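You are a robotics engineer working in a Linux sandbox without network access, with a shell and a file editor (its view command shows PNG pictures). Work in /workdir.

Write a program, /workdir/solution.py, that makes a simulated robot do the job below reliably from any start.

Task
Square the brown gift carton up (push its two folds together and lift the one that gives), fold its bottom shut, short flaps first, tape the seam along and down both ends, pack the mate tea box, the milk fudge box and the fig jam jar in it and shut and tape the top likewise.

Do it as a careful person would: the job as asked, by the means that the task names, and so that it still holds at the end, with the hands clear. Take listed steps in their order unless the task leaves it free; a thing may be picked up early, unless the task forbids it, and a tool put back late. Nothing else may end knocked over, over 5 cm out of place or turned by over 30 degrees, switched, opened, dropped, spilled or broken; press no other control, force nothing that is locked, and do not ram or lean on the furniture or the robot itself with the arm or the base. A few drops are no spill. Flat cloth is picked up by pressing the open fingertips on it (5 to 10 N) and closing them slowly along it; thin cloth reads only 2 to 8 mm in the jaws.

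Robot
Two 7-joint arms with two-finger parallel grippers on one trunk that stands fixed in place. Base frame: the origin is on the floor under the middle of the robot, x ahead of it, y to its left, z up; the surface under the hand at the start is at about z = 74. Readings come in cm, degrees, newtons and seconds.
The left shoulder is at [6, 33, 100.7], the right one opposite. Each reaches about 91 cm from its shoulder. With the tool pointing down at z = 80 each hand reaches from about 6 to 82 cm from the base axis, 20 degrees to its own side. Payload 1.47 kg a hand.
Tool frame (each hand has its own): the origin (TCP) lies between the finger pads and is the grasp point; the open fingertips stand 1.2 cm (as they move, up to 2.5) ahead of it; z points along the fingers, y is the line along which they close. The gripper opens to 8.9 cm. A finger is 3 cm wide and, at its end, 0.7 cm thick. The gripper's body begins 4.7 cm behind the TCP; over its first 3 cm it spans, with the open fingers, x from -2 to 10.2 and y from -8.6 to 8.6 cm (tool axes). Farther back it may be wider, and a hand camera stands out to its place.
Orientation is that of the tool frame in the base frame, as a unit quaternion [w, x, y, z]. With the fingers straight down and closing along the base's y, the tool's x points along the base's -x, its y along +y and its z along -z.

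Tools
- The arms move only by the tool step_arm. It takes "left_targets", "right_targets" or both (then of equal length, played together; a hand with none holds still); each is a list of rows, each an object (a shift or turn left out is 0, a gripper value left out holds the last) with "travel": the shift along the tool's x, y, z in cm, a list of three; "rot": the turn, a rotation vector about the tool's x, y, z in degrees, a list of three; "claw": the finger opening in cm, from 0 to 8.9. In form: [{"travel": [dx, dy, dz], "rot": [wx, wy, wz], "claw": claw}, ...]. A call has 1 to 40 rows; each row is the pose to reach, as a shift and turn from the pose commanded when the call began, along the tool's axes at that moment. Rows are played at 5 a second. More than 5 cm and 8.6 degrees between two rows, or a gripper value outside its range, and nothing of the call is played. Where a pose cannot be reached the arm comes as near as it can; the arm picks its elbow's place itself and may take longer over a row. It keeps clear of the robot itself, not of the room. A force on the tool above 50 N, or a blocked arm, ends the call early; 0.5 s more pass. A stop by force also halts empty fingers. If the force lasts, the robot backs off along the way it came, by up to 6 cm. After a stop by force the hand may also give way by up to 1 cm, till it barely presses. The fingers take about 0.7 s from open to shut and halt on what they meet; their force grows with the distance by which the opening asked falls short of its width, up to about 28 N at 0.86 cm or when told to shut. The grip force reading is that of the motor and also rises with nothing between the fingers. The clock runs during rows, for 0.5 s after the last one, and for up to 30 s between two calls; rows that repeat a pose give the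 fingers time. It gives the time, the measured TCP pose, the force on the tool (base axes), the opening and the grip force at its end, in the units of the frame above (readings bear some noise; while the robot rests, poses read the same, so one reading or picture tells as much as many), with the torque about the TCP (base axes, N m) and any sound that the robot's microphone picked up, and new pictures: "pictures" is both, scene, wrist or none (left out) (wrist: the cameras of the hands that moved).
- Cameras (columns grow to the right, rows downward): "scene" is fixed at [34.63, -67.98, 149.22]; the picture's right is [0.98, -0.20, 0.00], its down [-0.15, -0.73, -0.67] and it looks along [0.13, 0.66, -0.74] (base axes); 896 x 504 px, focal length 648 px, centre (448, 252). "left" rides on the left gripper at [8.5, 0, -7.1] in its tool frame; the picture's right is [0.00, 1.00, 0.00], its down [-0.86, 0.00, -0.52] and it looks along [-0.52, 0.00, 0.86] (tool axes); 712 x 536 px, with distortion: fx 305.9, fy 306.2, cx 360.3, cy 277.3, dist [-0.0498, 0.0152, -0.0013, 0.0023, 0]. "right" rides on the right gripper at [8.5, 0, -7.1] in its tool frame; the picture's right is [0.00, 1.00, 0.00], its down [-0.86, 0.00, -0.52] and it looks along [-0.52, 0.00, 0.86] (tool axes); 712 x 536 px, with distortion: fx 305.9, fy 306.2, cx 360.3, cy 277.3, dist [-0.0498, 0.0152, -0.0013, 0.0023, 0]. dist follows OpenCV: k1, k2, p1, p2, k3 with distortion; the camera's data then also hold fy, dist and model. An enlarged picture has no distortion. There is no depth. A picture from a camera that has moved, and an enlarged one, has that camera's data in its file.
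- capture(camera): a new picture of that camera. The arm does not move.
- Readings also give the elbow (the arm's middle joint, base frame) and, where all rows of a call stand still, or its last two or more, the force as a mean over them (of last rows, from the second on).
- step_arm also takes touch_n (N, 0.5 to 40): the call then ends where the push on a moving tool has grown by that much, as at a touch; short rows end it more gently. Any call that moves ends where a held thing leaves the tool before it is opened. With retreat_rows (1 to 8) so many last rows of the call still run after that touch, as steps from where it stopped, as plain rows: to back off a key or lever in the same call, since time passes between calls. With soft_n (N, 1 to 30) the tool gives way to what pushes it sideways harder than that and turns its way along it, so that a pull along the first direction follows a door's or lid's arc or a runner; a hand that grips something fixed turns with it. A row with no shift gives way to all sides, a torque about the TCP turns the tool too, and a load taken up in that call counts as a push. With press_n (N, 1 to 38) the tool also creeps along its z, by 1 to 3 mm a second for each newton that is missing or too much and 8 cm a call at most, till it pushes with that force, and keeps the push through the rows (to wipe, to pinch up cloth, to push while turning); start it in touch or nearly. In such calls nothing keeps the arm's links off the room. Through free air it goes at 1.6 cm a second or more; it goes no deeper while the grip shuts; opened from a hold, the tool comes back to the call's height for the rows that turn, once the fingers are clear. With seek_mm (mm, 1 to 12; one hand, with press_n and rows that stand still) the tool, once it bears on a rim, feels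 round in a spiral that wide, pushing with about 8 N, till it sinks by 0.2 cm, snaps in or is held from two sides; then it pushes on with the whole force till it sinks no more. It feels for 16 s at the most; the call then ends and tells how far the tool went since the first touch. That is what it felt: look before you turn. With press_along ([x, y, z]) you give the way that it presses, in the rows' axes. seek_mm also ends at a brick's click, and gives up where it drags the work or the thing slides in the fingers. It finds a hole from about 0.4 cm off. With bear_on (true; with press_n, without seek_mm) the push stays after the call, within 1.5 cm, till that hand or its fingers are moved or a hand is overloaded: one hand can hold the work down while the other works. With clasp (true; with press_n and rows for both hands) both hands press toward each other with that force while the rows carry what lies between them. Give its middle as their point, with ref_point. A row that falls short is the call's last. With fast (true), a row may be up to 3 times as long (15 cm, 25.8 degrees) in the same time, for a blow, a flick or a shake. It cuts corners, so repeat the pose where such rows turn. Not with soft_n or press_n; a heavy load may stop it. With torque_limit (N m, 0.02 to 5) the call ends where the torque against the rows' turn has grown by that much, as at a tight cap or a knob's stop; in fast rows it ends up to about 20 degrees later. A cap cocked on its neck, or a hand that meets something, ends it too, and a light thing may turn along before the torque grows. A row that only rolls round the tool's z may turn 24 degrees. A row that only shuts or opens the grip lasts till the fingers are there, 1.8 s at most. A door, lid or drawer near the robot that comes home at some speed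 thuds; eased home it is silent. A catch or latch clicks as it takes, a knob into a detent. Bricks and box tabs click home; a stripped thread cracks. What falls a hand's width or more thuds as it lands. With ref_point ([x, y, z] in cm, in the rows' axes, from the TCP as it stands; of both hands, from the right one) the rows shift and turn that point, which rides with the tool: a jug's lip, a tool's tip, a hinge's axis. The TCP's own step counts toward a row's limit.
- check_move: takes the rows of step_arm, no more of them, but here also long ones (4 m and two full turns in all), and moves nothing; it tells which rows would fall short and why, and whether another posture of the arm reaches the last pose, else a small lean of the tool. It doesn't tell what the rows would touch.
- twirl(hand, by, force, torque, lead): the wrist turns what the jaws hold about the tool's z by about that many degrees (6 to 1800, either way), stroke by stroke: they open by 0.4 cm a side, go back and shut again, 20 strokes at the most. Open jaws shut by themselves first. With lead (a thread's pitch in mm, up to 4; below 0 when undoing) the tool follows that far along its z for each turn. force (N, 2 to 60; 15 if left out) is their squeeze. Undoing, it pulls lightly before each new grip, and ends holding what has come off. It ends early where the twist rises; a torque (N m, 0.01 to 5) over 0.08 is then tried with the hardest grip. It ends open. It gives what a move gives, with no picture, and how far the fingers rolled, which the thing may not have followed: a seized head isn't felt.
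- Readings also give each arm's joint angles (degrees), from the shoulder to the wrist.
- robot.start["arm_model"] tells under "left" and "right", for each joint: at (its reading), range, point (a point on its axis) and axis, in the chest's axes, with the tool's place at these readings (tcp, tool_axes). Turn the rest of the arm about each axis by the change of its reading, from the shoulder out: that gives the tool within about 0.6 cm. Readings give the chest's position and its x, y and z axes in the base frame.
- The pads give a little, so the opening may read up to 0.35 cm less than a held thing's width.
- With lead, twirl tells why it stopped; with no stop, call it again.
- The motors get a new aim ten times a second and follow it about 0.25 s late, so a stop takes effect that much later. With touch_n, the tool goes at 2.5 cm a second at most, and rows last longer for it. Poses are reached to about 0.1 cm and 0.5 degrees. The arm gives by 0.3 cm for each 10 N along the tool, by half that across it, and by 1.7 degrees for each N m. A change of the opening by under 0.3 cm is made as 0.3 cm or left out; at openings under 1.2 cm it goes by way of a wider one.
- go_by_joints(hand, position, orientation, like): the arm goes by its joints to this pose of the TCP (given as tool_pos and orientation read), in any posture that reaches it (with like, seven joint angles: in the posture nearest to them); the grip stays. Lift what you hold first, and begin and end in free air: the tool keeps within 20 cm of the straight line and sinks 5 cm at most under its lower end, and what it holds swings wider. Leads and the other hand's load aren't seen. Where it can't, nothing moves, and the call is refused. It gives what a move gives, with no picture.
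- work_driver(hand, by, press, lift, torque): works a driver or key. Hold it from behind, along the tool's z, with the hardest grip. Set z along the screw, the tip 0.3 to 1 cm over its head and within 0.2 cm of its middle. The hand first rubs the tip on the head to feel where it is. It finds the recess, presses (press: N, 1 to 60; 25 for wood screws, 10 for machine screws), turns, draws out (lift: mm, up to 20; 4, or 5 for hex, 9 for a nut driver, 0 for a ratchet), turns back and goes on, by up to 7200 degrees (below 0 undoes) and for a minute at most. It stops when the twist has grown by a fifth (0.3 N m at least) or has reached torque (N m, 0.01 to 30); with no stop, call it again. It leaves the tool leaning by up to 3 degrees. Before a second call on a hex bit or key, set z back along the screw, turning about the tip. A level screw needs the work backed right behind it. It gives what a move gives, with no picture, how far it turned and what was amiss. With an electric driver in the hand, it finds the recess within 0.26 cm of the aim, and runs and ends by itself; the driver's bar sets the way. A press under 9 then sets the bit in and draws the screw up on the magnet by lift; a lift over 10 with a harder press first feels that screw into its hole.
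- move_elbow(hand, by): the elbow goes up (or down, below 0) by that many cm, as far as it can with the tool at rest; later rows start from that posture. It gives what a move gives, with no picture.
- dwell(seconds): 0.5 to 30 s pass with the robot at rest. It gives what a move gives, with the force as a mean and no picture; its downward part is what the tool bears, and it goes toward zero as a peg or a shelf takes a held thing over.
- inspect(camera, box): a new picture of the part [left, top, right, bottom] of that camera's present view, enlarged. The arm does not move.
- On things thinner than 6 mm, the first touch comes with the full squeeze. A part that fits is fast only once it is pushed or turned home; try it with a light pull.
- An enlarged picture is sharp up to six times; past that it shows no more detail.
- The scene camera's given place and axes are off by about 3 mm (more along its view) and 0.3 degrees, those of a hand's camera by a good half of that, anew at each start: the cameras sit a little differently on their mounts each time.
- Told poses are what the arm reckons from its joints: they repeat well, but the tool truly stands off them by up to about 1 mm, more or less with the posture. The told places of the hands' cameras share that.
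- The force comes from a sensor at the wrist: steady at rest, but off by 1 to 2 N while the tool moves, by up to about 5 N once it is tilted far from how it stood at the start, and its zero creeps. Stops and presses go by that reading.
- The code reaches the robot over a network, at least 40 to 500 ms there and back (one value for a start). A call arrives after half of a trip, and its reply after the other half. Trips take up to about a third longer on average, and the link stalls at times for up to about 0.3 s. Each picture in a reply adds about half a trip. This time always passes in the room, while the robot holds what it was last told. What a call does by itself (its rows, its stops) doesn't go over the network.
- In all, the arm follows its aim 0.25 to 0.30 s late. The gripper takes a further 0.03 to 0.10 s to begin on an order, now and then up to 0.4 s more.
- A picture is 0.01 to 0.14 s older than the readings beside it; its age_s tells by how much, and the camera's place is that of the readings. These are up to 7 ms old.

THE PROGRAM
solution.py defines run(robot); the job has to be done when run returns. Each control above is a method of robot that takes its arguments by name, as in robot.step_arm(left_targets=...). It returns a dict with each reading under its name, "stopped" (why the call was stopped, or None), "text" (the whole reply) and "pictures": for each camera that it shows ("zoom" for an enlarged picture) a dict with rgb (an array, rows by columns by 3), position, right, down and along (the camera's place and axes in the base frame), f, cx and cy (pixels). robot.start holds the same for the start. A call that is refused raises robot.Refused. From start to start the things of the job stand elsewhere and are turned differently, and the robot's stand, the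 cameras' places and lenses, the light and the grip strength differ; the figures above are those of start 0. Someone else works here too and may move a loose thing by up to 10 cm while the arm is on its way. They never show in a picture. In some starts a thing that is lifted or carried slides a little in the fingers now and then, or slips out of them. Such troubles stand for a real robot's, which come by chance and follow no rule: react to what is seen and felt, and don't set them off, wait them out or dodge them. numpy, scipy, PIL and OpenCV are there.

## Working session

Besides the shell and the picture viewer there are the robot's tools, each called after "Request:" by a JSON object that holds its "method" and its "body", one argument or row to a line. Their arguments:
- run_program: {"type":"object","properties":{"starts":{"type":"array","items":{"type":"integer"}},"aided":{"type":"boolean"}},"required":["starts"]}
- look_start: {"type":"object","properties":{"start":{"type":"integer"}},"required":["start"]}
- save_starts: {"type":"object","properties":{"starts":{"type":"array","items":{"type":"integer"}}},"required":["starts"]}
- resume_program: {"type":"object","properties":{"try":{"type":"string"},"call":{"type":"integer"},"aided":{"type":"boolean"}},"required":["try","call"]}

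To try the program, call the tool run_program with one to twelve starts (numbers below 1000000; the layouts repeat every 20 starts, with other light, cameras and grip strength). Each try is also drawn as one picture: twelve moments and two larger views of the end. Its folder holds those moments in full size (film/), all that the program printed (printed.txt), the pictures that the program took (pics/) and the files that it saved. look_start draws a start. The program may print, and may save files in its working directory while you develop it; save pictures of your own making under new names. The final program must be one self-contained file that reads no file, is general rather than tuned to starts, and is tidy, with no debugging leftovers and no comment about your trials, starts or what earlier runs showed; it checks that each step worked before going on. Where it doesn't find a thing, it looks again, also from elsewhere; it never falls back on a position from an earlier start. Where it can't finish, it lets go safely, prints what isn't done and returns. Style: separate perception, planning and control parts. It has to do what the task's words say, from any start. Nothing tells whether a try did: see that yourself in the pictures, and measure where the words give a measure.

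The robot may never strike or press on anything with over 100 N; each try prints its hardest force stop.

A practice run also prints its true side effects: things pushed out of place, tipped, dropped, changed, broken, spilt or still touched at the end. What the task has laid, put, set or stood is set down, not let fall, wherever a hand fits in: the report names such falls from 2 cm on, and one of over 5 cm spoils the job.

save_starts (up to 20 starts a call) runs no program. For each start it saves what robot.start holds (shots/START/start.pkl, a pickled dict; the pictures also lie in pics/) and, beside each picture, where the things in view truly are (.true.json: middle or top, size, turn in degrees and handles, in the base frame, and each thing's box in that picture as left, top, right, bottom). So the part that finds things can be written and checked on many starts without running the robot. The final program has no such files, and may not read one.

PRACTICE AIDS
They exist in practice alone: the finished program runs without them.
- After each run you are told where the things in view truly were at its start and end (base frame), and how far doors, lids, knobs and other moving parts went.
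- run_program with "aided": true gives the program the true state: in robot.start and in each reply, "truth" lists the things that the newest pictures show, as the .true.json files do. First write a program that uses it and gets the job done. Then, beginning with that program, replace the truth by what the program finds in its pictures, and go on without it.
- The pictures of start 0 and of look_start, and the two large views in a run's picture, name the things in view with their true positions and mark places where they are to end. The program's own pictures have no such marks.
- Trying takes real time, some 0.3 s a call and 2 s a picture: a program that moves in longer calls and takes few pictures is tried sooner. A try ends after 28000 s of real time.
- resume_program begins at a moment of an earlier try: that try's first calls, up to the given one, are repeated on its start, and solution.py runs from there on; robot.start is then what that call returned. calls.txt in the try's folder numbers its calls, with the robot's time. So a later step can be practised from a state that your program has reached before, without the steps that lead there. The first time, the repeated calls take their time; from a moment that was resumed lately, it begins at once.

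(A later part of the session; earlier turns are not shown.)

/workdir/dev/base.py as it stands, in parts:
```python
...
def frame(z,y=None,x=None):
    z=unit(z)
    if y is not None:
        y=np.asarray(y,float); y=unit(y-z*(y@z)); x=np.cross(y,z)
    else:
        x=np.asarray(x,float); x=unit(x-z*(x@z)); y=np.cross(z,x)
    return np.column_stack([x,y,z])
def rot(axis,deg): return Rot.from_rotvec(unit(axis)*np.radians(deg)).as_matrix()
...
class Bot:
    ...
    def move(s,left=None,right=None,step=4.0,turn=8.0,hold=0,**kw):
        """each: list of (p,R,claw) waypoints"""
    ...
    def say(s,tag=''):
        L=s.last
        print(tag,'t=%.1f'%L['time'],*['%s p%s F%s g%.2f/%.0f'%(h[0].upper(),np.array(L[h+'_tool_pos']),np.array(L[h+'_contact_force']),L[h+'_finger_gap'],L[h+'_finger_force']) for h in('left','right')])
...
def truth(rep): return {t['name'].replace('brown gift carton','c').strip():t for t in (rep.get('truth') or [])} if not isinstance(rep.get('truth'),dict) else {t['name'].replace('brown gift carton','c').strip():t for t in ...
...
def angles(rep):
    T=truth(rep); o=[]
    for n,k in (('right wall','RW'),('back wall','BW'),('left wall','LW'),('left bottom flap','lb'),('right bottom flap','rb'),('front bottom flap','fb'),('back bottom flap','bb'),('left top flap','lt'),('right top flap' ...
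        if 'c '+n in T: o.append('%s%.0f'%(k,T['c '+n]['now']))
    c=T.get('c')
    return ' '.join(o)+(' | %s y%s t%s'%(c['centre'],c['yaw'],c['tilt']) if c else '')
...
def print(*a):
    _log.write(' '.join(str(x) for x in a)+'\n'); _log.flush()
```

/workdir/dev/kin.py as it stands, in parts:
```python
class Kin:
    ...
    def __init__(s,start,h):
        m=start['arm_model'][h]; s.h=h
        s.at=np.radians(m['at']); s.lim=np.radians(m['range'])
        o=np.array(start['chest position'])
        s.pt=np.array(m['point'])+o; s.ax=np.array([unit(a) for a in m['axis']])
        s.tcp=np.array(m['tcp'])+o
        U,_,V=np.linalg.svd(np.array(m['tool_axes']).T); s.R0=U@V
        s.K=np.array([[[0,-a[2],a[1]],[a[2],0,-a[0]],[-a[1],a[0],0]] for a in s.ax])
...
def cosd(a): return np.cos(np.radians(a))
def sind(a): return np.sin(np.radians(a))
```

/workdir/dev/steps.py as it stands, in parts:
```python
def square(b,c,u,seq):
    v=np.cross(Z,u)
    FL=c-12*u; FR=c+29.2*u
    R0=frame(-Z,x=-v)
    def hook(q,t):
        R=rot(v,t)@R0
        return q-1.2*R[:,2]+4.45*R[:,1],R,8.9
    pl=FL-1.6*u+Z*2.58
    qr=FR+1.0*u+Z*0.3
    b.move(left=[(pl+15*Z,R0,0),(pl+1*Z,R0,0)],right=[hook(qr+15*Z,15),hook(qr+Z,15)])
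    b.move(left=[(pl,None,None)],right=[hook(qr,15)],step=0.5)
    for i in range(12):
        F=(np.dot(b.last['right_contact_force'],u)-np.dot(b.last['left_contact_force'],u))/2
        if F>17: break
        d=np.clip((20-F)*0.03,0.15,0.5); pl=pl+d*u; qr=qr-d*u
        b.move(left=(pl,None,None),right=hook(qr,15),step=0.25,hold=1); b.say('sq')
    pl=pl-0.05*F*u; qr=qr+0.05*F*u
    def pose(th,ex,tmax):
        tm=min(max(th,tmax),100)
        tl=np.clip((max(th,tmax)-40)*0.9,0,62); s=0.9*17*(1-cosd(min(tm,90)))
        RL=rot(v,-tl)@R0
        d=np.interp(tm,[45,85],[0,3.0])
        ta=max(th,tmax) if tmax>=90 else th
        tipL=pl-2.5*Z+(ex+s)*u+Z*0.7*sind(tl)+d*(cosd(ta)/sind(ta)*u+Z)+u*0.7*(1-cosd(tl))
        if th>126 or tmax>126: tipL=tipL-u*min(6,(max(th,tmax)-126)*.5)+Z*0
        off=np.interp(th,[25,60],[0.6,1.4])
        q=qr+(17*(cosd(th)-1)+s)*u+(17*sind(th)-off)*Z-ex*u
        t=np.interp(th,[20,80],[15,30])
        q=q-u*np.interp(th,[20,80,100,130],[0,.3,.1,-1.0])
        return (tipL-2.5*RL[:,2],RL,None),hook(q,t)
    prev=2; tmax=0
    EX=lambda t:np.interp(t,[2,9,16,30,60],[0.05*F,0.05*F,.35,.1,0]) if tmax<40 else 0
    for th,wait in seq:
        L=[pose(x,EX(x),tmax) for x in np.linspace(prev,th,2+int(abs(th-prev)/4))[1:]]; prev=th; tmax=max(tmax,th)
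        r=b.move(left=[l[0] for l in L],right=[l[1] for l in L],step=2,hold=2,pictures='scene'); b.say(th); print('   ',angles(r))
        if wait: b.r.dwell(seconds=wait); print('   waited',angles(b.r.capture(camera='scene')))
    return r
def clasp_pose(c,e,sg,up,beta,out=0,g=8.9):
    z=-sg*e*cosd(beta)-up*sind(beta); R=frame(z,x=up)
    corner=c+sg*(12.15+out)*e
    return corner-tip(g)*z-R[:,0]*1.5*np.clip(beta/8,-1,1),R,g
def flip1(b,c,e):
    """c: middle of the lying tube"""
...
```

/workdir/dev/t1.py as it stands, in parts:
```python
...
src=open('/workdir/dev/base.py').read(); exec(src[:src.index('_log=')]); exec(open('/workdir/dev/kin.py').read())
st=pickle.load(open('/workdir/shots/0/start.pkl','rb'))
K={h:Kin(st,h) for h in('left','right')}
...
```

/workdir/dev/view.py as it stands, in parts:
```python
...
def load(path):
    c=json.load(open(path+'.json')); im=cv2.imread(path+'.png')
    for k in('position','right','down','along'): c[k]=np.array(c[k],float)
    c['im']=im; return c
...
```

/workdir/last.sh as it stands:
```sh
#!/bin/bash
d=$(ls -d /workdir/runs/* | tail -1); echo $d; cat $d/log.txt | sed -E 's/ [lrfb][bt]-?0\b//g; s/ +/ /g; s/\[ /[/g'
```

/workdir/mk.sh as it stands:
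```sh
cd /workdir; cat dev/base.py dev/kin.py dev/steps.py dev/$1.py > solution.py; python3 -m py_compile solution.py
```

Request:
{"method": "run_program", "body": {
  "starts": [0],
  "aided": true
}}

```text
start 0: the program ran to its end; ended at 133 s after 36 calls; force stops 0; side effects: gift carton left is still touched; picture: runs/009_start0/film.png
truly, at the start (base frame, cm): brown gift carton middle [47.9, -6.2, 74.2], turned -110.0 degrees; mate tea box middle [42.2, 16.9, 76.0], turned -154.0 degrees; brown gift carton inside top [43.7, -4.7, 82.8], turned -110.0 degrees; milk fudge box middle [54.4, 27.5, 75.5], turned 64.0 degrees; fig jam jar middle [41.1, 29.4, 77.0], turned -80.0 degrees; brown gift carton back bottom flap middle [33.4, -19.1, 75.2], turned to 0.0 degrees (shut 90.0, open 0.0); brown gift carton back wall middle [42.2, -22.2, 75.2], turned to 178.0 degrees (shut 90.0, open 0.0); brown gift carton right bottom flap middle [32.6, -22.5, 74.5], turned to -0.0 degrees (shut 90.0, open 0.0); brown gift carton front bottom flap middle [39.1, -3.1, 74.2], turned to 0.0 degrees (shut 90.0, open 0.0); brown gift carton right wall middle [41.0, -25.6, 74.5], turned to 2.0 degrees (shut 90.0, open 0.0); brown gift carton left bottom flap middle [40.7, 0.1, 74.9], turned to 0.0 degrees (shut 90.0, open 0.0); brown gift carton left wall middle [49.1, -2.9, 74.9], turned to 2.0 degrees (shut 90.0, open 0.0); brown gift carton back top flap middle [51.0, -25.4, 75.2], turned to 0.0 degrees (shut 90.0, open 0.0); brown gift carton right top flap middle [49.5, -28.6, 74.5], turned to -0.0 degrees (shut 90.0, open 0.0); brown gift carton front top flap middle [56.8, -9.4, 74.2], turned to 0.0 degrees (shut 90.0, open 0.0); brown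 gift carton left top flap middle [57.6, -6.0, 74.9], turned to 0.0 degrees (shut 90.0, open 0.0)
truly, at the end (base frame, cm): brown gift carton middle [44.7, -13.5, 76.2], turned -111.0 degrees; mate tea box middle [42.2, 16.9, 76.0], turned -154.0 degrees; brown gift carton inside top [39.3, -11.4, 84.1], turned -111.0 degrees; milk fudge box middle [54.4, 27.5, 75.5], turned 64.0 degrees; fig jam jar middle [41.1, 29.4, 77.0], turned -80.0 degrees; brown gift carton left wall middle [45.8, -10.2, 76.8], turned to 2.0 degrees (shut 90.0, open 0.0); brown gift carton left top flap middle [54.1, -13.3, 78.2], turned to 0.3 degrees (shut 90.0, open 0.0); brown gift carton left bottom flap middle [37.5, -7.1, 75.6], turned to -1.2 degrees (shut 90.0, open 0.0); brown gift carton front top flap middle [53.4, -16.8, 77.6], turned to -0.3 degrees (shut 90.0, open 0.0); brown gift carton right wall middle [37.4, -32.7, 76.9], turned to 2.0 degrees (shut 90.0, open 0.0); brown gift carton front bottom flap middle [36.0, -10.3, 74.9], turned to 1.6 degrees (shut 90.0, open 0.0); brown gift carton right top flap middle [45.7, -35.8, 78.4], turned to 2.3 degrees (shut 90.0, open 0.0); brown gift carton back wall middle [38.6, -29.4, 77.5], turned to 178.0 degrees (shut 90.0, open 0.0); brown gift carton back top flap middle [47.2, -32.6, 79.1], turned to -2.1 degrees (shut 90.0, open 0.0); brown gift carton right bottom flap middle [29.1, -29.6, 75.5], turned to 0.5 degrees (shut 90.0, open 0.0); brown gift carton back bottom flap middle [29.9, -26.1, 76.1], turned to -0.2 degrees (shut 90.0, open 0.0)
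truly, parts that move: brown gift carton back bottom flap turns from 90 (shut) to 0 (open) degrees: 0 at the start, -0.2 to 0 on the way, -0.2 at the end; brown gift carton back wall turns from 90 (shut) to 0 (open) degrees: 178 at the start, 177.9 to 178 on the way, 178 at the end; brown gift carton right bottom flap turns from 90 (shut) to 0 (open) degrees: -0 at the start, -0 to 0.5 on the way, 0.5 at the end; brown gift carton front bottom flap turns from 90 (shut) to 0 (open) degrees: 0 at the start, 0 to 1.6 on the way, 1.6 at the end; brown gift carton right wall turns from 90 (shut) to 0 (open) degrees: 2 at the start, 2 to 2.1 on the way, 2 at the end; brown gift carton left bottom flap turns from 90 (shut) to 0 (open) degrees: 0 at the start, -1.2 to 0 on the way, -1.2 at the end; brown gift carton left wall turns from 90 (shut) to 0 (open) degrees: 2 at the start, 2 to 2.1 on the way, 2 at the end; brown gift carton back top flap turns from 90 (shut) to 0 (open) degrees: 0 at the start, -2.1 to 0 on the way, -2.1 at the end
```

```bash
cd /workdir; ./last.sh | sed -E 's/p\[[^]]*\] //g; s/ g[0-9./]+//g; s/BW[0-9]+ LW[0-9]+//'
```

```text
/workdir/runs/009_start0
sq t=5.5 L F[0. 0. 0.] R F[0.2 -0.4 0.2]
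sq t=6.9 L F[0.5 0.1 0.6] R F[0. 0. 0.4]
sq t=8.4 L F[2.3 5.1 0.6] R F[-2.2 -5.3 -0.1]
sq t=9.6 L F[3.5 10.3 1.5] R F[-4.3 -10.7 0.5]
sq t=10.8 L F[4.4 13.8 3.3] R F[-5.5 -14.2 0.7]
sq t=11.9 L F[4.9 15. 3.3] R F[-6.5 -16.4 1.4]
sq t=12.9 L F[6.2 16.9 3.5] R F[-7.3 -19.1 2.3]
10 t=14.5 L F[6. 19. 4.] R F[-6.4 -16.4 0.3]
 RW2  | [48.1, -6.0, 74.9] y-110.0 t3
30 t=16.7 L F[6.8 17.6 2.4] R F[-5.8 -15.7 2.9]
 RW2  | [47.8, -7.0, 76.5] y-110.0 t11
60 t=19.4 L F[10.3 25.8 -14.2] R F[-9.8 -25.7 12.5]
 RW2  | [46.3, -11.0, 79.5] y-109.0 t26
90 t=22.1 L F[9.4 32.7 22.2] R F[-8.8 -26. 7.1]
 RW2  | [46.6, -11.4, 80.0] y-110.0 t29
70 t=24.3 L F[3.7 0. 7. ] R F[-0.4 -0.9 -1.3]
 RW2  | [45.0, -13.5, 79.1] y-110.0 t24
50 t=26.6 L F[0.7 0.1 -0.1] R F[0.3 -0.2 0.2]
  lb-1 fb2 bt-2 | [44.7, -13.5, 76.2] y-110.0 t9
25 t=29.0 L F[0.7 0. 0.1] R F[0.3 -0.1 0.1]
  lb-1 fb2 bt-2 | [44.7, -13.5, 76.2] y-110.0 t9
 waited  lb-1 fb2 bt-2 | [44.7, -13.5, 76.2] y-110.0 t9
90 t=39.1 L F[0.7 0.2 -0.1] R F[0. -0.1 0.1]
  lb-1 fb2 bt-2 | [44.7, -13.5, 76.2] y-110.0 t9
 waited  lb-1 fb2 bt-2 | [44.7, -13.5, 76.2] y-110.0 t9
70 t=67.0 L F[0.7 0. -0.1] R F[0.2 -0.1 0.1]
  lb-1 fb2 bt-2 | [44.7, -13.5, 76.2] y-110.0 t9
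50 t=69.2 L F[0.6 0. -0.1] R F[0.4 0.1 0.2]
  lb-1 fb2 bt-2 | [44.7, -13.5, 76.2] y-110.0 t9
25 t=71.7 L F[0.7 -0.1 -0.1] R F[0.2 0.2 0.1]
  lb-1 fb2 bt-2 | [44.7, -13.5, 76.2] y-110.0 t9
115 t=77.3 L F[0.8 0. 0. ] R F[0.3 0.1 0.2]
  lb-1 fb2 bt-2 | [44.7, -13.5, 76.2] y-110.0 t9
90 t=79.8 L F[0.8 0. 0. ] R F[0.1 0. 0.1]
  lb-1 fb2 bt-2 | [44.7, -13.5, 76.2] y-110.0 t9
70 t=82.0 L F[0.8 0. -0.1] R F[0.2 0.2 0.1]
  lb-1 fb2 bt-2 | [44.7, -13.5, 76.2] y-110.0 t9
45 t=84.5 L F[0.9 0. -0.1] R F[0.4 -0.3 0.2]
  lb-1 fb2 bt-2 | [44.7, -13.5, 76.2] y-110.0 t9
115 t=89.2 L F[0.8 0. 0. ] R F[0.1 -0.3 -0.2]
  lb-1 fb2 bt-2 | [44.7, -13.5, 76.2] y-110.0 t9
 waited  lb-1 fb2 bt-2 | [44.7, -13.5, 76.2] y-111.0 t9
90 t=117.2 L F[0.6 -0.1 -0.1] R F[0.2 -0.1 0. ]
  lb-1 fb2 bt-2 | [44.7, -13.5, 76.2] y-111.0 t9
70 t=119.5 L F[0.6 -0.1 0.1] R F[0.2 0. -0.3]
  lb-1 fb2 bt-2 | [44.7, -13.5, 76.2] y-111.0 t9
45 t=121.9 L F[0.7 0. -0.1] R F[0.1 -0.1 0. ]
  lb-1 fb2 bt-2 | [44.7, -13.5, 76.2] y-111.0 t9
 waited  lb-1 fb2 bt-2 | [44.7, -13.5, 76.2] y-111.0 t9
```

```bash
cd /workdir
python3 - <<'E'
s=open('dev/steps.py').read()
a=s.index('def square'); b=s.index('def clasp_pose')
s=s[:a]+'''def square(b,c,u,seq):
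    v=np.cross(Z,u)
    FL=c-12*u; FR=c+29.2*u
    R0=frame(-Z,x=-v)
    pl=FL-1.6*u+Z*2.58
    pr=FR+1.9*u+Z*2.62
    b.move(left=[(pl+15*Z,R0,0),(pl+1*Z,R0,0)],right=[(pr+15*Z,R0,0),(pr+1*Z,R0,0)])
    b.move(left=[(pl,None,None)],right=[(pr,None,None)],step=0.5)
    for i in range(12):
        F=(np.dot(b.last['right_contact_force'],u)-np.dot(b.last['left_contact_force'],u))/2
        if F>17: break
        d=np.clip((20-F)*0.035,0.15,0.5); pl=pl+d*u; pr=pr-d*u
        b.move(left=(pl,None,None),right=(pr,None,None),step=0.25,hold=1)
    b.say('sq')
    pl=pl-0.045*F*u; pr=pr+0.045*F*u
    def pose(th,ex,tmax):
        tm=max(th,tmax); t9=min(tm,90)
        tl=np.clip((t9-40)*0.9,0,62); s=0.9*17*(1-cosd(t9))
        RL=rot(v,-tl)@R0
        d=np.interp(t9,[45,85],[0,2.0])
        tipL=pl-2.5*Z+(ex+s)*u+Z*0.7*sind(tl)+d*(cosd(t9)/sind(t9)*u+Z)+u*0.7*(1-cosd(tl))
        if tm>90: tipL=tipL+(-u*0.5+Z*.35)*min(tm-90,45)
        off=np.interp(th,[2,10],[0.6,0.68]) if th>=tmax else 0.3
        q=pr+(17*(cosd(th)-1)+s)*u+(17*sind(th)-off)*Z-ex*u
        return (tipL-2.5*RL[:,2],RL,None),(q,R0,None)
    prev=2; tmax=0
    EX=lambda t:np.interp(t,[2,20,35,60],[0.045*F,0.045*F,.25,.1]) if tmax<60 else 0.1
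    for th,wait in seq:
        L=[pose(x,EX(x),tmax) for x in np.linspace(prev,th,2+int(abs(th-prev)/4))[1:]]; prev=th; tmax=max(tmax,th)
        r=b.move(left=[l[0] for l in L],right=[l[1] for l in L],step=2,hold=2,pictures='scene'); b.say(th); print('   ',angles(r))
        if wait: b.r.dwell(seconds=wait); print('   waited',angles(b.r.capture(camera='scene')))
        if th==20 and truth(r)['c right wall']['now']<5: return r
    return r
'''+s[b:]
open('dev/steps.py','w').write(s)
E
cat > dev/e4.py <<'E'
def run(robot):
    b=Bot(robot)
    T=truth(robot.start); c=np.array(T['c']['centre']); a=np.radians(T['c']['yaw'])
    u=np.array([np.cos(a),np.sin(a),0]); c[2]=74
    r=square(b,c,u,[(10,0),(20,0),(60,0),(90,0),(70,0),(50,0),(30,5),(90,25),(50,0),(30,0),(120,0),(90,0),(70,0),(45,0),(145,0),(100,0),(80,0),(55,10),(165,0),(100,0),(60,10)])
E
sh mk.sh e4
```

```text
(no output)
```

Request:
{"method": "run_program", "body": {
  "starts": [0],
  "aided": true
}}

```text
start 0: the program ran to its end; ended at 133 s after 36 calls; force stops 0; side effects: none; picture: runs/010_start0/film.png
truly, at the start (base frame, cm): brown gift carton middle [47.9, -6.2, 74.2], turned -110.0 degrees; mate tea box middle [42.2, 16.9, 76.0], turned -154.0 degrees; brown gift carton inside top [43.7, -4.7, 82.8], turned -110.0 degrees; milk fudge box middle [54.4, 27.5, 75.5], turned 64.0 degrees; fig jam jar middle [41.1, 29.4, 77.0], turned -80.0 degrees; brown gift carton back bottom flap middle [33.4, -19.1, 75.2], turned to 0.0 degrees (shut 90.0, open 0.0); brown gift carton back wall middle [42.2, -22.2, 75.2], turned to 178.0 degrees (shut 90.0, open 0.0); brown gift carton right bottom flap middle [32.6, -22.5, 74.5], turned to -0.0 degrees (shut 90.0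, open 0.0); brown gift carton front bottom flap middle [39.1, -3.1, 74.2], turned to 0.0 degrees (shut 90.0, open 0.0); brown gift carton right wall middle [41.0, -25.6, 74.5], turned to 2.0 degrees (shut 90.0, open 0.0); brown gift carton left bottom flap middle [40.7, 0.1, 74.9], turned to 0.0 degrees (shut 90.0, open 0.0); brown gift carton left wall middle [49.1, -2.9, 74.9], turned to 2.0 degrees (shut 90.0, open 0.0); brown gift carton back top flap middle [51.0, -25.4, 75.2], turned to 0.0 degrees (shut 90.0, open 0.0); brown gift carton right top flap middle [49.5, -28.6, 74.5], turned to -0.0 degrees (shut 90.0, open 0.0); brown gift carton front top flap middle [56.8, -9.4, 74.2], turned to 0.0 degrees (shut 90.0, open 0.0); brown gift carton left top flap middle [57.6, -6.0, 74.9], turned to 0.0 degrees (shut 90.0, open 0.0)
truly, at the end (base frame, cm): brown gift carton middle [42.6, -18.5, 74.2], turned -112.0 degrees; mate tea box middle [42.2, 16.9, 76.0], turned -154.0 degrees; milk fudge box middle [54.4, 27.5, 75.5], turned 64.0 degrees; fig jam jar middle [41.1, 29.4, 77.0], turned -80.0 degrees; brown gift carton back wall middle [36.6, -33.6, 79.5], turned to 163.2 degrees (shut 90.0, open 0.0); brown gift carton back top flap middle [45.3, -37.1, 79.5], turned to -0.7 degrees (shut 90.0, open 0.0); brown gift carton back bottom flap middle [27.9, -30.2, 79.5], turned to 0.0 degrees (shut 90.0, open 0.0); red tape gun middle [47.9, -48.6, 76.9], turned 10.0 degrees; brown gift carton front top flap middle [51.3, -22.0, 74.2], turned to 0.0 degrees (shut 90.0, open 0.0); brown gift carton left wall middle [44.0, -14.9, 77.0], turned to 16.8 degrees (shut 90.0, open 0.0); brown gift carton front bottom flap middle [33.8, -15.1, 74.2], turned to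 0.6 degrees (shut 90.0, open 0.0); brown gift carton left top flap middle [52.4, -18.2, 77.0], turned to 0.0 degrees (shut 90.0, open 0.0); brown gift carton left bottom flap middle [35.7, -11.6, 77.0], turned to -0.0 degrees (shut 90.0, open 0.0); leaflet middle [78.5, -12.9, 87.3], turned -83.0 degrees
truly, parts that move: brown gift carton back bottom flap turns from 90 (shut) to 0 (open) degrees: 0 at the start, 0 to 0 on the way, 0 at the end; brown gift carton back wall turns from 90 (shut) to 0 (open) degrees: 178 at the start, 85.2 to 178 on the way, 163.2 at the end; brown gift carton right bottom flap turns from 90 (shut) to 0 (open) degrees: -0 at the start, -0 to -0 on the way, -0 at the end; brown gift carton front bottom flap turns from 90 (shut) to 0 (open) degrees: 0 at the start, 0 to 0.6 on the way, 0.6 at the end; brown gift carton right wall turns from 90 (shut) to 0 (open) degrees: 2 at the start, 2 to 94.8 on the way, 70.1 at the end; brown gift carton left bottom flap turns from 90 (shut) to 0 (open) degrees: 0 at the start, 0 to 0 on the way, -0 at the end; brown gift carton left wall turns from 90 (shut) to 0 (open) degrees: 2 at the start, 2 to 94.8 on the way, 16.8 at the end; brown gift carton back top flap turns from 90 (shut) to 0 (open) degrees: 0 at the start, -0.7 to 0 on the way, -0.7 at the end
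```

```bash
cd /workdir; ./last.sh | sed -E 's/p\[[^]]*\] //g; s/ g[0-9./]+//g; s/BW[0-9]+ LW[0-9]+//'
```

```text
/workdir/runs/010_start0
sq t=10.7 L F[4.7 14.7 3.7] R F[-7.9 -17.6 6.7]
10 t=12.3 L F[5.5 15.9 3.2] R F[-6.4 -15.4 1.1]
 RW9  | [48.1, -6.0, 74.2] y-110.0 t0
20 t=13.9 L F[6.2 18.4 3.6] R F[-5.6 -15.3 2.6]
 RW19  | [47.9, -6.5, 74.2] y-110.0 t0
60 t=17.2 L F[2.7 8. 8.4] R F[-1.7 -4.1 1.8]
 RW60  | [45.7, -13.1, 74.2] y-110.0 t0
90 t=19.8 L F[1.4 1. -0.4] R F[-0.5 -1.2 0.1]
 RW95  | [42.5, -21.5, 74.2] y-110.0 t0
70 t=22.1 L F[0.9 0.5 0.3] R F[-0.2 -0.8 -0.4]
 RW70  | [42.9, -20.3, 74.3] y-110.0 t0
50 t=24.3 L F[0.6 0.2 -0.1] R F[0.1 -0.1 0. ]
  | [43.1, -19.6, 74.2] y-110.0 t0
30 t=26.6 L F[0.7 0.3 -0.1] R F[0.1 -0.2 0.3]
  | [43.1, -19.6, 74.2] y-110.0 t0
 waited  | [43.1, -19.6, 74.2] y-110.0 t0
90 t=36.5 L F[0.6 0.3 -0.1] R F[-0.2 -0.1 0.3]
  | [43.1, -19.6, 74.2] y-110.0 t0
 waited  | [43.1, -19.6, 74.2] y-110.0 t0
50 t=65.4 L F[0.6 0.3 0. ] R F[0.2 0.3 0.1]
  | [43.1, -19.6, 74.2] y-110.0 t0
30 t=67.6 L F[0.6 0.2 -0.1] R F[0.2 -0.1 0.2]
  | [43.1, -19.6, 74.2] y-110.0 t0
120 t=74.7 L F[0.5 -0.2 -0.2] R F[0. -0.3 0. ]
  | [43.1, -19.6, 74.2] y-110.0 t0
90 t=77.4 L F[0.6 0.1 -0.3] R F[0.1 0.2 0. ]
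  | [43.1, -19.6, 74.2] y-110.0 t0
70 t=79.6 L F[0.7 0. -0.2] R F[0.2 0. 0.3]
  | [43.1, -19.6, 74.2] y-110.0 t0
45 t=82.1 L F[0.8 0.1 -0.2] R F[0. 0. 0.6]
  | [43.1, -19.6, 74.2] y-110.0 t0
145 t=88.9 L F[0.7 0. -0.2] R F[-0.1 -0.1 0.1]
  | [43.0, -19.4, 74.2] y-110.0 t0
100 t=92.4 L F[0.7 -0.1 -0.3] R F[0. 0. -0.3]
  | [43.0, -19.4, 74.2] y-110.0 t0
80 t=94.6 L F[0.6 -0.1 -0.2] R F[0.1 -0.4 0.2]
  | [43.0, -19.4, 74.2] y-110.0 t0
55 t=97.1 L F[0.7 -0.1 -0.3] R F[0. -0.3 0. ]
  | [43.0, -19.4, 74.2] y-110.0 t0
 waited  | [43.0, -19.4, 74.2] y-110.0 t0
165 t=114.5 L F[0.7 0.1 -0.1] R F[0.2 0. 1.2]
  fb1 bt-1 | [42.6, -18.5, 74.2] y-112.0 t0
100 t=119.0 L F[0.8 0.1 -0.2] R F[0.3 -0.1 -0.2]
  fb1 bt-1 | [42.6, -18.5, 74.2] y-112.0 t0
60 t=122.2 L F[0.7 0.1 -0.3] R F[0. -0.2 -0.5]
  fb1 bt-1 | [42.6, -18.5, 74.2] y-112.0 t0
 waited  fb1 bt-1 | [42.6, -18.5, 74.2] y-112.0 t0
```

```bash
cd /workdir
python3 - <<'E'
s=open('dev/steps.py').read()
s=s.replace("step=2,hold=2,pictures='scene'); b.say(th)","step=2,hold=2,pictures='both'); b.say(th)")
s=s.replace("0.3\n        q=pr","0.5\n        q=pr").replace("s=0.9*17*","s=0.8*17*")
s=s.replace("off=np.interp(th,[2,10],[0.6,0.68])","off=np.interp(th,[2,10,80,110],[0.6,0.68,0.7,0.8])")
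s=s.replace("tipL=tipL+(-u*0.5+Z*.35)*min(tm-90,45)","tipL=tipL+(-u*0.4+Z*.45)*min(tm-90,40)")
open('dev/steps.py','w').write(s)
E
sed -i 's/r=square(b,c,u,.*/r=square(b,c,u,[(20,0),(90,0),(110,0),(135,0),(158,0),(130,0),(110,0),(90,0),(75,10)])/' dev/e4.py; sh mk.sh e4
```

```text
(no output)
```

Request:
{"method": "run_program", "body": {
  "starts": [0],
  "aided": true
}}

```text
start 0: the program ran to its end; ended at 45 s after 18 calls; force stops 2, the hardest at 95 N; side effects: none; picture: runs/011_start0/film.png
truly, at the start (base frame, cm): brown gift carton middle [47.9, -6.2, 74.2], turned -110.0 degrees; mate tea box middle [42.2, 16.9, 76.0], turned -154.0 degrees; brown gift carton inside top [43.7, -4.7, 82.8], turned -110.0 degrees; milk fudge box middle [54.4, 27.5, 75.5], turned 64.0 degrees; fig jam jar middle [41.1, 29.4, 77.0], turned -80.0 degrees; brown gift carton back bottom flap middle [33.4, -19.1, 75.2], turned to 0.0 degrees (shut 90.0, open 0.0); brown gift carton back wall middle [42.2, -22.2, 75.2], turned to 178.0 degrees (shut 90.0, open 0.0); brown gift carton right bottom flap middle [32.6, -22.5, 74.5], turned to -0.0 degrees (shut 90.0, open 0.0); brown gift carton front bottom flap middle [39.1, -3.1, 74.2], turned to 0.0 degrees (shut 90.0, open 0.0); brown gift carton right wall middle [41.0, -25.6, 74.5], turned to 2.0 degrees (shut 90.0, open 0.0); brown gift carton left bottom flap middle [40.7, 0.1, 74.9], turned to 0.0 degrees (shut 90.0, open 0.0); brown gift carton left wall middle [49.1, -2.9, 74.9], turned to 2.0 degrees (shut 90.0, open 0.0); brown gift carton back top flap middle [51.0, -25.4, 75.2], turned to 0.0 degrees (shut 90.0, open 0.0); brown gift carton right top flap middle [49.5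, -28.6, 74.5], turned to -0.0 degrees (shut 90.0, open 0.0); brown gift carton front top flap middle [56.8, -9.4, 74.2], turned to 0.0 degrees (shut 90.0, open 0.0); brown gift carton left top flap middle [57.6, -6.0, 74.9], turned to 0.0 degrees (shut 90.0, open 0.0)
truly, at the end (base frame, cm): brown gift carton middle [46.3, -15.0, 74.2], turned -110.0 degrees; mate tea box middle [42.2, 16.9, 76.0], turned -154.0 degrees; milk fudge box middle [54.4, 27.5, 75.5], turned 64.0 degrees; fig jam jar middle [41.1, 29.4, 77.0], turned -80.0 degrees; brown gift carton right wall middle [42.0, -27.1, 82.8], turned to 85.8 degrees (shut 90.0, open 0.0); brown gift carton right bottom flap middle [33.6, -24.0, 82.8], turned to -0.0 degrees (shut 90.0, open 0.0); brown gift carton right top flap middle [50.5, -30.1, 82.8], turned to -0.0 degrees (shut 90.0, open 0.0); brown gift carton left wall middle [50.2, -4.1, 82.9], turned to 85.8 degrees (shut 90.0, open 0.0); brown gift carton left bottom flap middle [41.7, -1.1, 82.9], turned to -0.0 degrees (shut 90.0, open 0.0); brown gift carton back wall middle [45.9, -16.2, 91.5], turned to 94.2 degrees (shut 90.0, open 0.0); brown gift carton left top flap middle [58.7, -7.1, 82.9], turned to -0.0 degrees (shut 90.0, open 0.0); brown gift carton back bottom flap middle [37.1, -13.0, 91.5], turned to -0.0 degrees (shut 90.0, open 0.0); brown gift carton back top flap middle [54.8, -19.3, 91.5], turned to -0.0 degrees (shut 90.0, open 0.0); red tape gun middle [47.9, -48.6, 76.9], turned 10.0 degrees; brown gift carton front bottom flap middle [37.5, -11.9, 74.2], turned to 0.1 degrees (shut 90.0, open 0.0); brown gift carton front top flap middle [55.2, -18.2, 74.2], turned to 0.1 degrees (shut 90.0, open 0.0)
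truly, parts that move: brown gift carton back bottom flap turns from 90 (shut) to 0 (open) degrees: 0 at the start, 0 to 0 on the way, -0 at the end; brown gift carton back wall turns from 90 (shut) to 0 (open) degrees: 178 at the start, 45 to 178 on the way, 94.2 at the end; brown gift carton right bottom flap turns from 90 (shut) to 0 (open) degrees: -0 at the start, -0 to -0 on the way, -0 at the end; brown gift carton front bottom flap turns from 90 (shut) to 0 (open) degrees: 0 at the start, 0 to 0.1 on the way, 0.1 at the end; brown gift carton right wall turns from 90 (shut) to 0 (open) degrees: 2 at the start, 2 to 135 on the way, 85.8 at the end; brown gift carton left bottom flap turns from 90 (shut) to 0 (open) degrees: 0 at the start, 0 to 0 on the way, -0 at the end; brown gift carton left wall turns from 90 (shut) to 0 (open) degrees: 2 at the start, 2 to 135 on the way, 85.8 at the end; brown gift carton back top flap turns from 90 (shut) to 0 (open) degrees: 0 at the start, 0 to 0 on the way, -0 at the end
```

```bash
cd /workdir; ./last.sh | sed -E 's/ g[0-9./]+//g'
```

```text
/workdir/runs/011_start0
sq t=10.7 L p[52.44 5.81 76.69] F[4.7 14.7 3.7] R p[37.7 -34.32 76.59] F[-7.9 -17.6 6.7]
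20 t=12.7 L p[52.28 5.3 76.66] F[5.6 18.2 3.6] R p[37.82 -33.94 81.74] F[-6.5 -16.2 3.5]
 RW20 BW160 LW20 | [48.0, -6.5, 74.2] y-110.0 t0
90 t=17.4 L p[48.02 -5.9 78.28] F[1.6 2.6 -1.6] R p[38.87 -31.05 92.96] F[-0.5 -1.5 2.6]
 RW94 BW86 LW94 | [43.1, -19.8, 74.2] y-110.0 t0
110 t=20.9 L p[50.68 1.47 87.36] F[0.8 0.1 0. ] R p[40.9 -25.52 91.88] F[-0.3 -0.2 2.8]
 RW112 BW68 LW112 | [43.4, -19.1, 74.2] y-110.0 t0
135 t=24.4 L p[53.47 9. 96.34] F[0.7 0. -0.4] R p[43.13 -19.75 88.26] F[-1.6 -3.1 8.8]
 RW135 BW45 LW135 | [43.8, -18.4, 74.2] y-110.0 t0
 ! left stopped stopped in row 5 (right hand): the force on the tool passed its limit at 68 N (the readings are from after the stop); the commanded pose is now the measured one err 0.08 0.4 [] [-53.9, 63.3, 88.9, 105.9, -21.3, 63.6, -163.9]
 ! right stopped stopped in row 5 (right hand): the force on the tool passed its limit at 68 N (the readings are from after the stop); the commanded pose is now the measured one err 6.23 2.4 [] [60.7, -6.2, -39.3, 137.9, -4.1, 44.9, -135.8]
158 t=25.9 L p[53.51 9.03 96.29] F[0.8 0.1 -0.4] R p[44.69 -17.75 88.2 ] F[-0.2 -0.4 1.3]
 RW135 BW45 LW135 | [45.5, -16.2, 74.2] y-110.0 t0
 ! left stopped stopped in row 4 (right hand): the force on the tool passed its limit at 95 N (the readings are from after the stop); the commanded pose is now the measured one err 0.07 0.4 [] [-54.0, 63.3, 89.0, 106.0, -21.3, 63.6, -163.9]
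 ! right stopped stopped in row 4 (right hand): the force on the tool passed its limit at 95 N (the readings are from after the stop); the commanded pose is now the measured one err 4.70 2.6 [] [60.7, -3.5, -39.2, 136.9, -1.3, 43.6, -137.0]
130 t=27.2 L p[53.44 9. 96.37] F[1.1 0.3 -0.2] R p[45.32 -17.23 87.53] F[0.6 -3.2 6.7]
 RW135 BW45 LW135 | [46.3, -15.1, 74.2] y-110.0 t0
110 t=29.9 L p[53.44 8.99 96.35] F[0.7 0. -0.3] R p[40.94 -25.48 92.39] F[-0.4 -0.3 -0.1]
 RW97 BW83 LW97 | [46.3, -15.0, 74.2] y-110.0 t0
90 t=32.2 L p[53.44 8.99 96.35] F[0.6 0.1 -0.2] R p[38.95 -30.98 93.4 ] F[0.2 0. 0.2]
 RW86 BW94 LW86 | [46.3, -15.0, 74.2] y-110.0 t0
75 t=34.2 L p[53.44 8.99 96.35] F[0.6 0.2 -0.1] R p[37.42 -35.03 92.85] F[0.2 -0.3 0.3]
 RW86 BW94 LW86 | [46.3, -15.0, 74.2] y-110.0 t0
 waited RW86 BW94 LW86 | [46.3, -15.0, 74.2] y-110.0 t0
```

```bash
cd /workdir
python3 - <<'E'
import pickle
st=pickle.load(open('shots/0/start.pkl','rb'))
s=open('dev/kin.py').read()
s="MODEL=%r\n"%{'arm_model':st['arm_model'],'chest position':st['chest position']}+s.replace("m=start['arm_model'][h]","start=start if 'arm_model' in start else MODEL; m=start['arm_model'][h]")
open('dev/kin.py','w').write(s)
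E
cat > dev/e5.py <<'E'
def run(robot):
    b=Bot(robot)
    b.move(right=(b.p['right']+12*Z,None,None))
    T=truth(robot.start); c=np.array(T['c']['centre']); a=np.radians(T['c']['yaw']); u=np.array([np.cos(a),np.sin(a),0])
    th=T['c right wall']['now']
    flip1(b,c+8.5*cosd(th)*u,-u)
E
sh mk.sh e5; tail -3 runs/011_start0/calls.txt
```

```text
16 34.2 s step_arm
17 44.8 s dwell
18 44.9 s capture
```

Request:
{"method": "resume_program", "body": {
  "try": "011_start0",
  "call": 18,
  "aided": true
}}

```text
start 0: the program ran to its end; ended at 77 s after 19 calls; force stops 2, the hardest at 95 N; side effects: none; picture: runs/012_start0/film.png
truly, at the start (base frame, cm): brown gift carton middle [47.9, -6.2, 74.2], turned -110.0 degrees; mate tea box middle [42.2, 16.9, 76.0], turned -154.0 degrees; brown gift carton inside top [43.7, -4.7, 82.8], turned -110.0 degrees; milk fudge box middle [54.4, 27.5, 75.5], turned 64.0 degrees; fig jam jar middle [41.1, 29.4, 77.0], turned -80.0 degrees; brown gift carton back bottom flap middle [33.4, -19.1, 75.2], turned to 0.0 degrees (shut 90.0, open 0.0); brown gift carton back wall middle [42.2, -22.2, 75.2], turned to 178.0 degrees (shut 90.0, open 0.0); brown gift carton right bottom flap middle [32.6, -22.5, 74.5], turned to -0.0 degrees (shut 90.0, open 0.0); brown gift carton front bottom flap middle [39.1, -3.1, 74.2], turned to 0.0 degrees (shut 90.0, open 0.0); brown gift carton right wall middle [41.0, -25.6, 74.5], turned to 2.0 degrees (shut 90.0, open 0.0); brown gift carton left bottom flap middle [40.7, 0.1, 74.9], turned to 0.0 degrees (shut 90.0, open 0.0); brown gift carton left wall middle [49.1, -2.9, 74.9], turned to 2.0 degrees (shut 90.0, open 0.0); brown gift carton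 back top flap middle [51.0, -25.4, 75.2], turned to 0.0 degrees (shut 90.0, open 0.0); brown gift carton right top flap middle [49.5, -28.6, 74.5], turned to -0.0 degrees (shut 90.0, open 0.0); brown gift carton front top flap middle [56.8, -9.4, 74.2], turned to 0.0 degrees (shut 90.0, open 0.0); brown gift carton left top flap middle [57.6, -6.0, 74.9], turned to 0.0 degrees (shut 90.0, open 0.0)
truly, at the end (base frame, cm): brown gift carton middle [38.1, -12.6, 87.6], turned -110.0 degrees; mate tea box middle [42.2, 16.9, 76.0], turned -154.0 degrees; brown gift carton inside top [46.3, -15.6, 92.1], turned -110.0 degrees; milk fudge box middle [54.4, 27.5, 75.5], turned 64.0 degrees; fig jam jar middle [41.1, 29.4, 77.0], turned -80.0 degrees; brown gift carton left bottom flap middle [50.4, -4.2, 96.6], turned to -0.0 degrees (shut 90.0, open 0.0); brown gift carton right bottom flap middle [42.2, -27.1, 96.6], turned to -0.0 degrees (shut 90.0, open 0.0); brown gift carton left wall middle [50.4, -4.2, 87.6], turned to 89.3 degrees (shut 90.0, open 0.0); brown gift carton right wall middle [42.2, -27.1, 87.6], turned to 89.3 degrees (shut 90.0, open 0.0); brown gift carton front bottom flap middle [38.1, -12.6, 97.0], turned to 0.1 degrees (shut 90.0, open 0.0); brown gift carton back bottom flap middle [54.4, -18.7, 97.0], turned to 0.0 degrees (shut 90.0, open 0.0); brown gift carton right top flap middle [42.2, -27.1, 78.7], turned to -0.0 degrees (shut 90.0, open 0.0); brown gift carton left top flap middle [50.4, -4.2, 78.7], turned to -0.0 degrees (shut 90.0, open 0.0); brown gift carton back wall middle [54.4, -18.7, 87.6], turned to 90.7 degrees (shut 90.0, open 0.0); red tape gun middle [47.9, -48.6, 76.9], turned 10.0 degrees; brown gift carton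 front top flap middle [38.2, -12.6, 78.3], turned to 0.5 degrees (shut 90.0, open 0.0)
truly, parts that move: brown gift carton back bottom flap turns from 90 (shut) to 0 (open) degrees: 0 at the start, 0 to 0 on the way, 0 at the end; brown gift carton back wall turns from 90 (shut) to 0 (open) degrees: 178 at the start, 45 to 178 on the way, 90.7 at the end; brown gift carton right bottom flap turns from 90 (shut) to 0 (open) degrees: -0 at the start, -0 to -0 on the way, -0 at the end; brown gift carton front bottom flap turns from 90 (shut) to 0 (open) degrees: 0 at the start, 0 to 0.1 on the way, 0.1 at the end; brown gift carton right wall turns from 90 (shut) to 0 (open) degrees: 2 at the start, 2 to 135 on the way, 89.3 at the end; brown gift carton left bottom flap turns from 90 (shut) to 0 (open) degrees: 0 at the start, 0 to 0 on the way, -0 at the end; brown gift carton left wall turns from 90 (shut) to 0 (open) degrees: 2 at the start, 2 to 135 on the way, 89.3 at the end; brown gift carton back top flap turns from 90 (shut) to 0 (open) degrees: 0 at the start, 0 to 0.5 on the way, 0.2 at the end
```

```bash
cd /workdir; ./last.sh | sed -E 's/ g[0-9./]+//g'
```

```text
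/workdir/runs/012_start0
 plan left m34 low17 sv0.31 e0.0 [-57. 67. 90. 127. 1. 21. -126.] [-21. 65. 57. 86. 18. 74. -66.]
 joints left [-56.6, 67.1, 90.2, 126.7, -0.2, 21.6, -125.6] None err 0.05
 plan right m10 low16 sv0.30 e0.0 [36. -83. -76. 169. -20. 27. -109.] [75. -59. -103. 142. 8. 55. -67.]
 joints right [36.2, -82.4, -76.0, 169.4, -19.1, 27.1, -109.3] None err 0.07
near t=52.7 L p[51.52 -2.12 82.16] F[0.4 0.3 -0.1] R p[41.65 -29.45 82.09] F[0.4 -0.9 0.2]
clasp 0.45 t=53.8 L p[51.52 -2.23 82.16] F[0.3 0.2 -0.2] R p[41.65 -29.32 82.07] F[0.3 -0.9 0.2]
clasp 0.30 t=54.8 L p[51.52 -2.31 82.19] F[0.7 2.1 0.2] R p[41.71 -29.2 82.08] F[0.2 -2.1 0.3]
clasp 0.15 t=55.8 L p[51.48 -2.5 82.2 ] F[0.1 1.6 0.3] R p[41.74 -29.06 82.11] F[0.4 -1.5 0.5]
clasp -0.00 t=56.9 L p[51.53 -2.51 82.2 ] F[0.7 3.6 0.1] R p[41.81 -29.02 82.12] F[-0.1 -3.8 0.4]
clasp -0.15 t=57.9 L p[51.6 -2.51 82.2 ] F[1.6 5.4 0.4] R p[41.85 -28.98 82.12] F[-1.6 -5.5 1.3]
clasp -0.30 t=58.9 L p[51.65 -2.52 82.2 ] F[2.1 7.6 0.5] R p[41.9 -28.99 82.1 ] F[-2.8 -7.9 2.1]
0 t=61.7 L p[51.64 -2.49 83.64] F[2.7 7.3 -0.8] R p[41.9 -28.98 83.46] F[-2. -7.5 -0.7]
 RW90 BW90 LW90 [-46.5, 81.5, 72.4, 126.0, -9.0, 9.5, -136.5] [57.8, -75.8, -118.1, 168.7, -30.3, 2.0, -134.0]
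45 t=64.6 L p[51.14 -2.34 90.42] F[3.1 7.2 -0.7] R p[41.44 -28.8 90.43] F[-1.8 -7.6 -0.6]
 RW89 BW91 LW89 | [40.7, -13.5, 85.2] y-110.0 t46 [-38.6, 59.4, 72.5, 110.3, 9.7, 43.3, -97.3] [55.8, -65.1, -87.2, 158.7, -6.0, 34.0, -88.2]
90 t=67.4 L p[50.62 -2.16 88.38] F[3.9 7.5 -0.1] R p[40.89 -28.59 88.32] F[-1.9 -8.5 -0.5]
 RW89 BW91 LW89 | [38.4, -12.6, 88.8] y-110.0 t91 [-22.9, 65.0, 59.2, 86.0, 15.9, 74.0, -63.7] [73.3, -59.4, -100.1, 141.9, 8.2, 56.1, -64.6]
90 t=70.3 L p[50.64 -2.13 87.16] F[4. 7.7 0.7] R p[40.89 -28.53 87.16] F[-2.2 -6.9 3.2]
 RW90 BW90 LW90 | [38.3, -12.6, 87.7] y-110.0 t90 [-22.5, 66.0, 58.5, 85.8, 15.5, 73.5, -64.7] [74.7, -60.1, -102.3, 141.5, 7.3, 55.4, -65.8]
90 t=73.1 L p[50.67 -2.15 87.07] F[4.3 7.8 4. ] R p[40.92 -28.5 86.9 ] F[-2.6 -7.2 4.1]
 RW90 BW90 LW90 | [38.3, -12.6, 87.6] y-110.0 t90 [-22.4, 66.4, 58.4, 85.4, 15.5, 73.8, -64.8] [75.2, -60.4, -102.9, 141.3, 7.1, 55.3, -66.0]
RW89 BW91 LW89 | [38.1, -12.6, 87.6] y-110.0 t90
```

```bash
cd /workdir
cat >> dev/steps.py <<'E'
def standing(rep):
    T=truth(rep); t=T['c inside']; a=np.radians(t['yaw']); e=-np.array([np.cos(a),np.sin(a),0])
    if e[1]<0: e=-e
    return np.r_[t['top'][:2],74.],e
def on_flap(hinge,inw,phi,r,R,gap=0.0):
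    """closed fingertip resting on the outer face of a flap"""
    d=inw*sind(phi)+Z*cosd(phi); n=-inw*cosd(phi)+Z*sind(phi)
    corners=np.array([[x,y,z] for x in(-1.5,1.5) for y,z in((-.7,2.5),(.7,2.5),(-1.3,1.5),(1.3,1.5))])@R.T
    tipc=2.5*R[:,2]
    return hinge+r*d-tipc+n*(0.2+gap-((corners-tipc)@n).min()),R,0
def look(b,tag=''):
    T=[]
    for cam in('scene','left','right'):
        T+=b.r.capture(camera=cam)['truth']
        if cam!='scene' and sum('flap' in n for n in {t['name'] for t in T})>=6: break
    print('   ',tag,angles({'truth':T})); return {'truth':T}
def short_flaps(b,c,e,zc,seq,r=6.3):
    HS=(('left',1),('right',-1)); f=np.cross(e,Z)
    def poses(phi):
        o={}
        for h,sg in HS:
            t=np.interp(phi,[0,90],[55,35]); R=frame(-Z*cosd(t)-sg*e*sind(t),x=-sg*e)
            o[h]=on_flap(c+sg*12.15*e+(zc-.4)*Z,-sg*e,phi,r,R)
        return o
    P=poses(-25); b.move(**{h:[(P[h][0]+8*Z,P[h][1],0),P[h]] for h in P}); prev=-25
    for phi,wait in seq:
        L=[poses(x) for x in np.linspace(prev,phi,2+int(abs(phi-prev)/8))[1:]]; prev=phi
        rr=b.move(left=[l['left'] for l in L],right=[l['right'] for l in L],hold=2+wait,touch_n=6,pictures='wrist'); b.say(phi); print('   ',angles(rr))
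        if rr['stopped']: print('STOP'); break
    b.move(**{h:(b.p[h]+14*Z+sg*4*e,None,None) for h,sg in HS}); look(b)
E
cat > dev/e5.py <<'E'
def run(robot):
    b=Bot(robot)
    c,e=standing(robot.start)
    short_flaps(b,c,e,18.65,[(30,0),(0,0),(60,0),(0,0),(90,0),(20,0),(100,0),(110,0),(120,0),(40,0),(128,0),(50,0)])
    robot.dwell(seconds=20); look(b)
E
sh mk.sh e5; tail -1 runs/012_start0/calls.txt
```

```text
37 77.2 s step_arm
```

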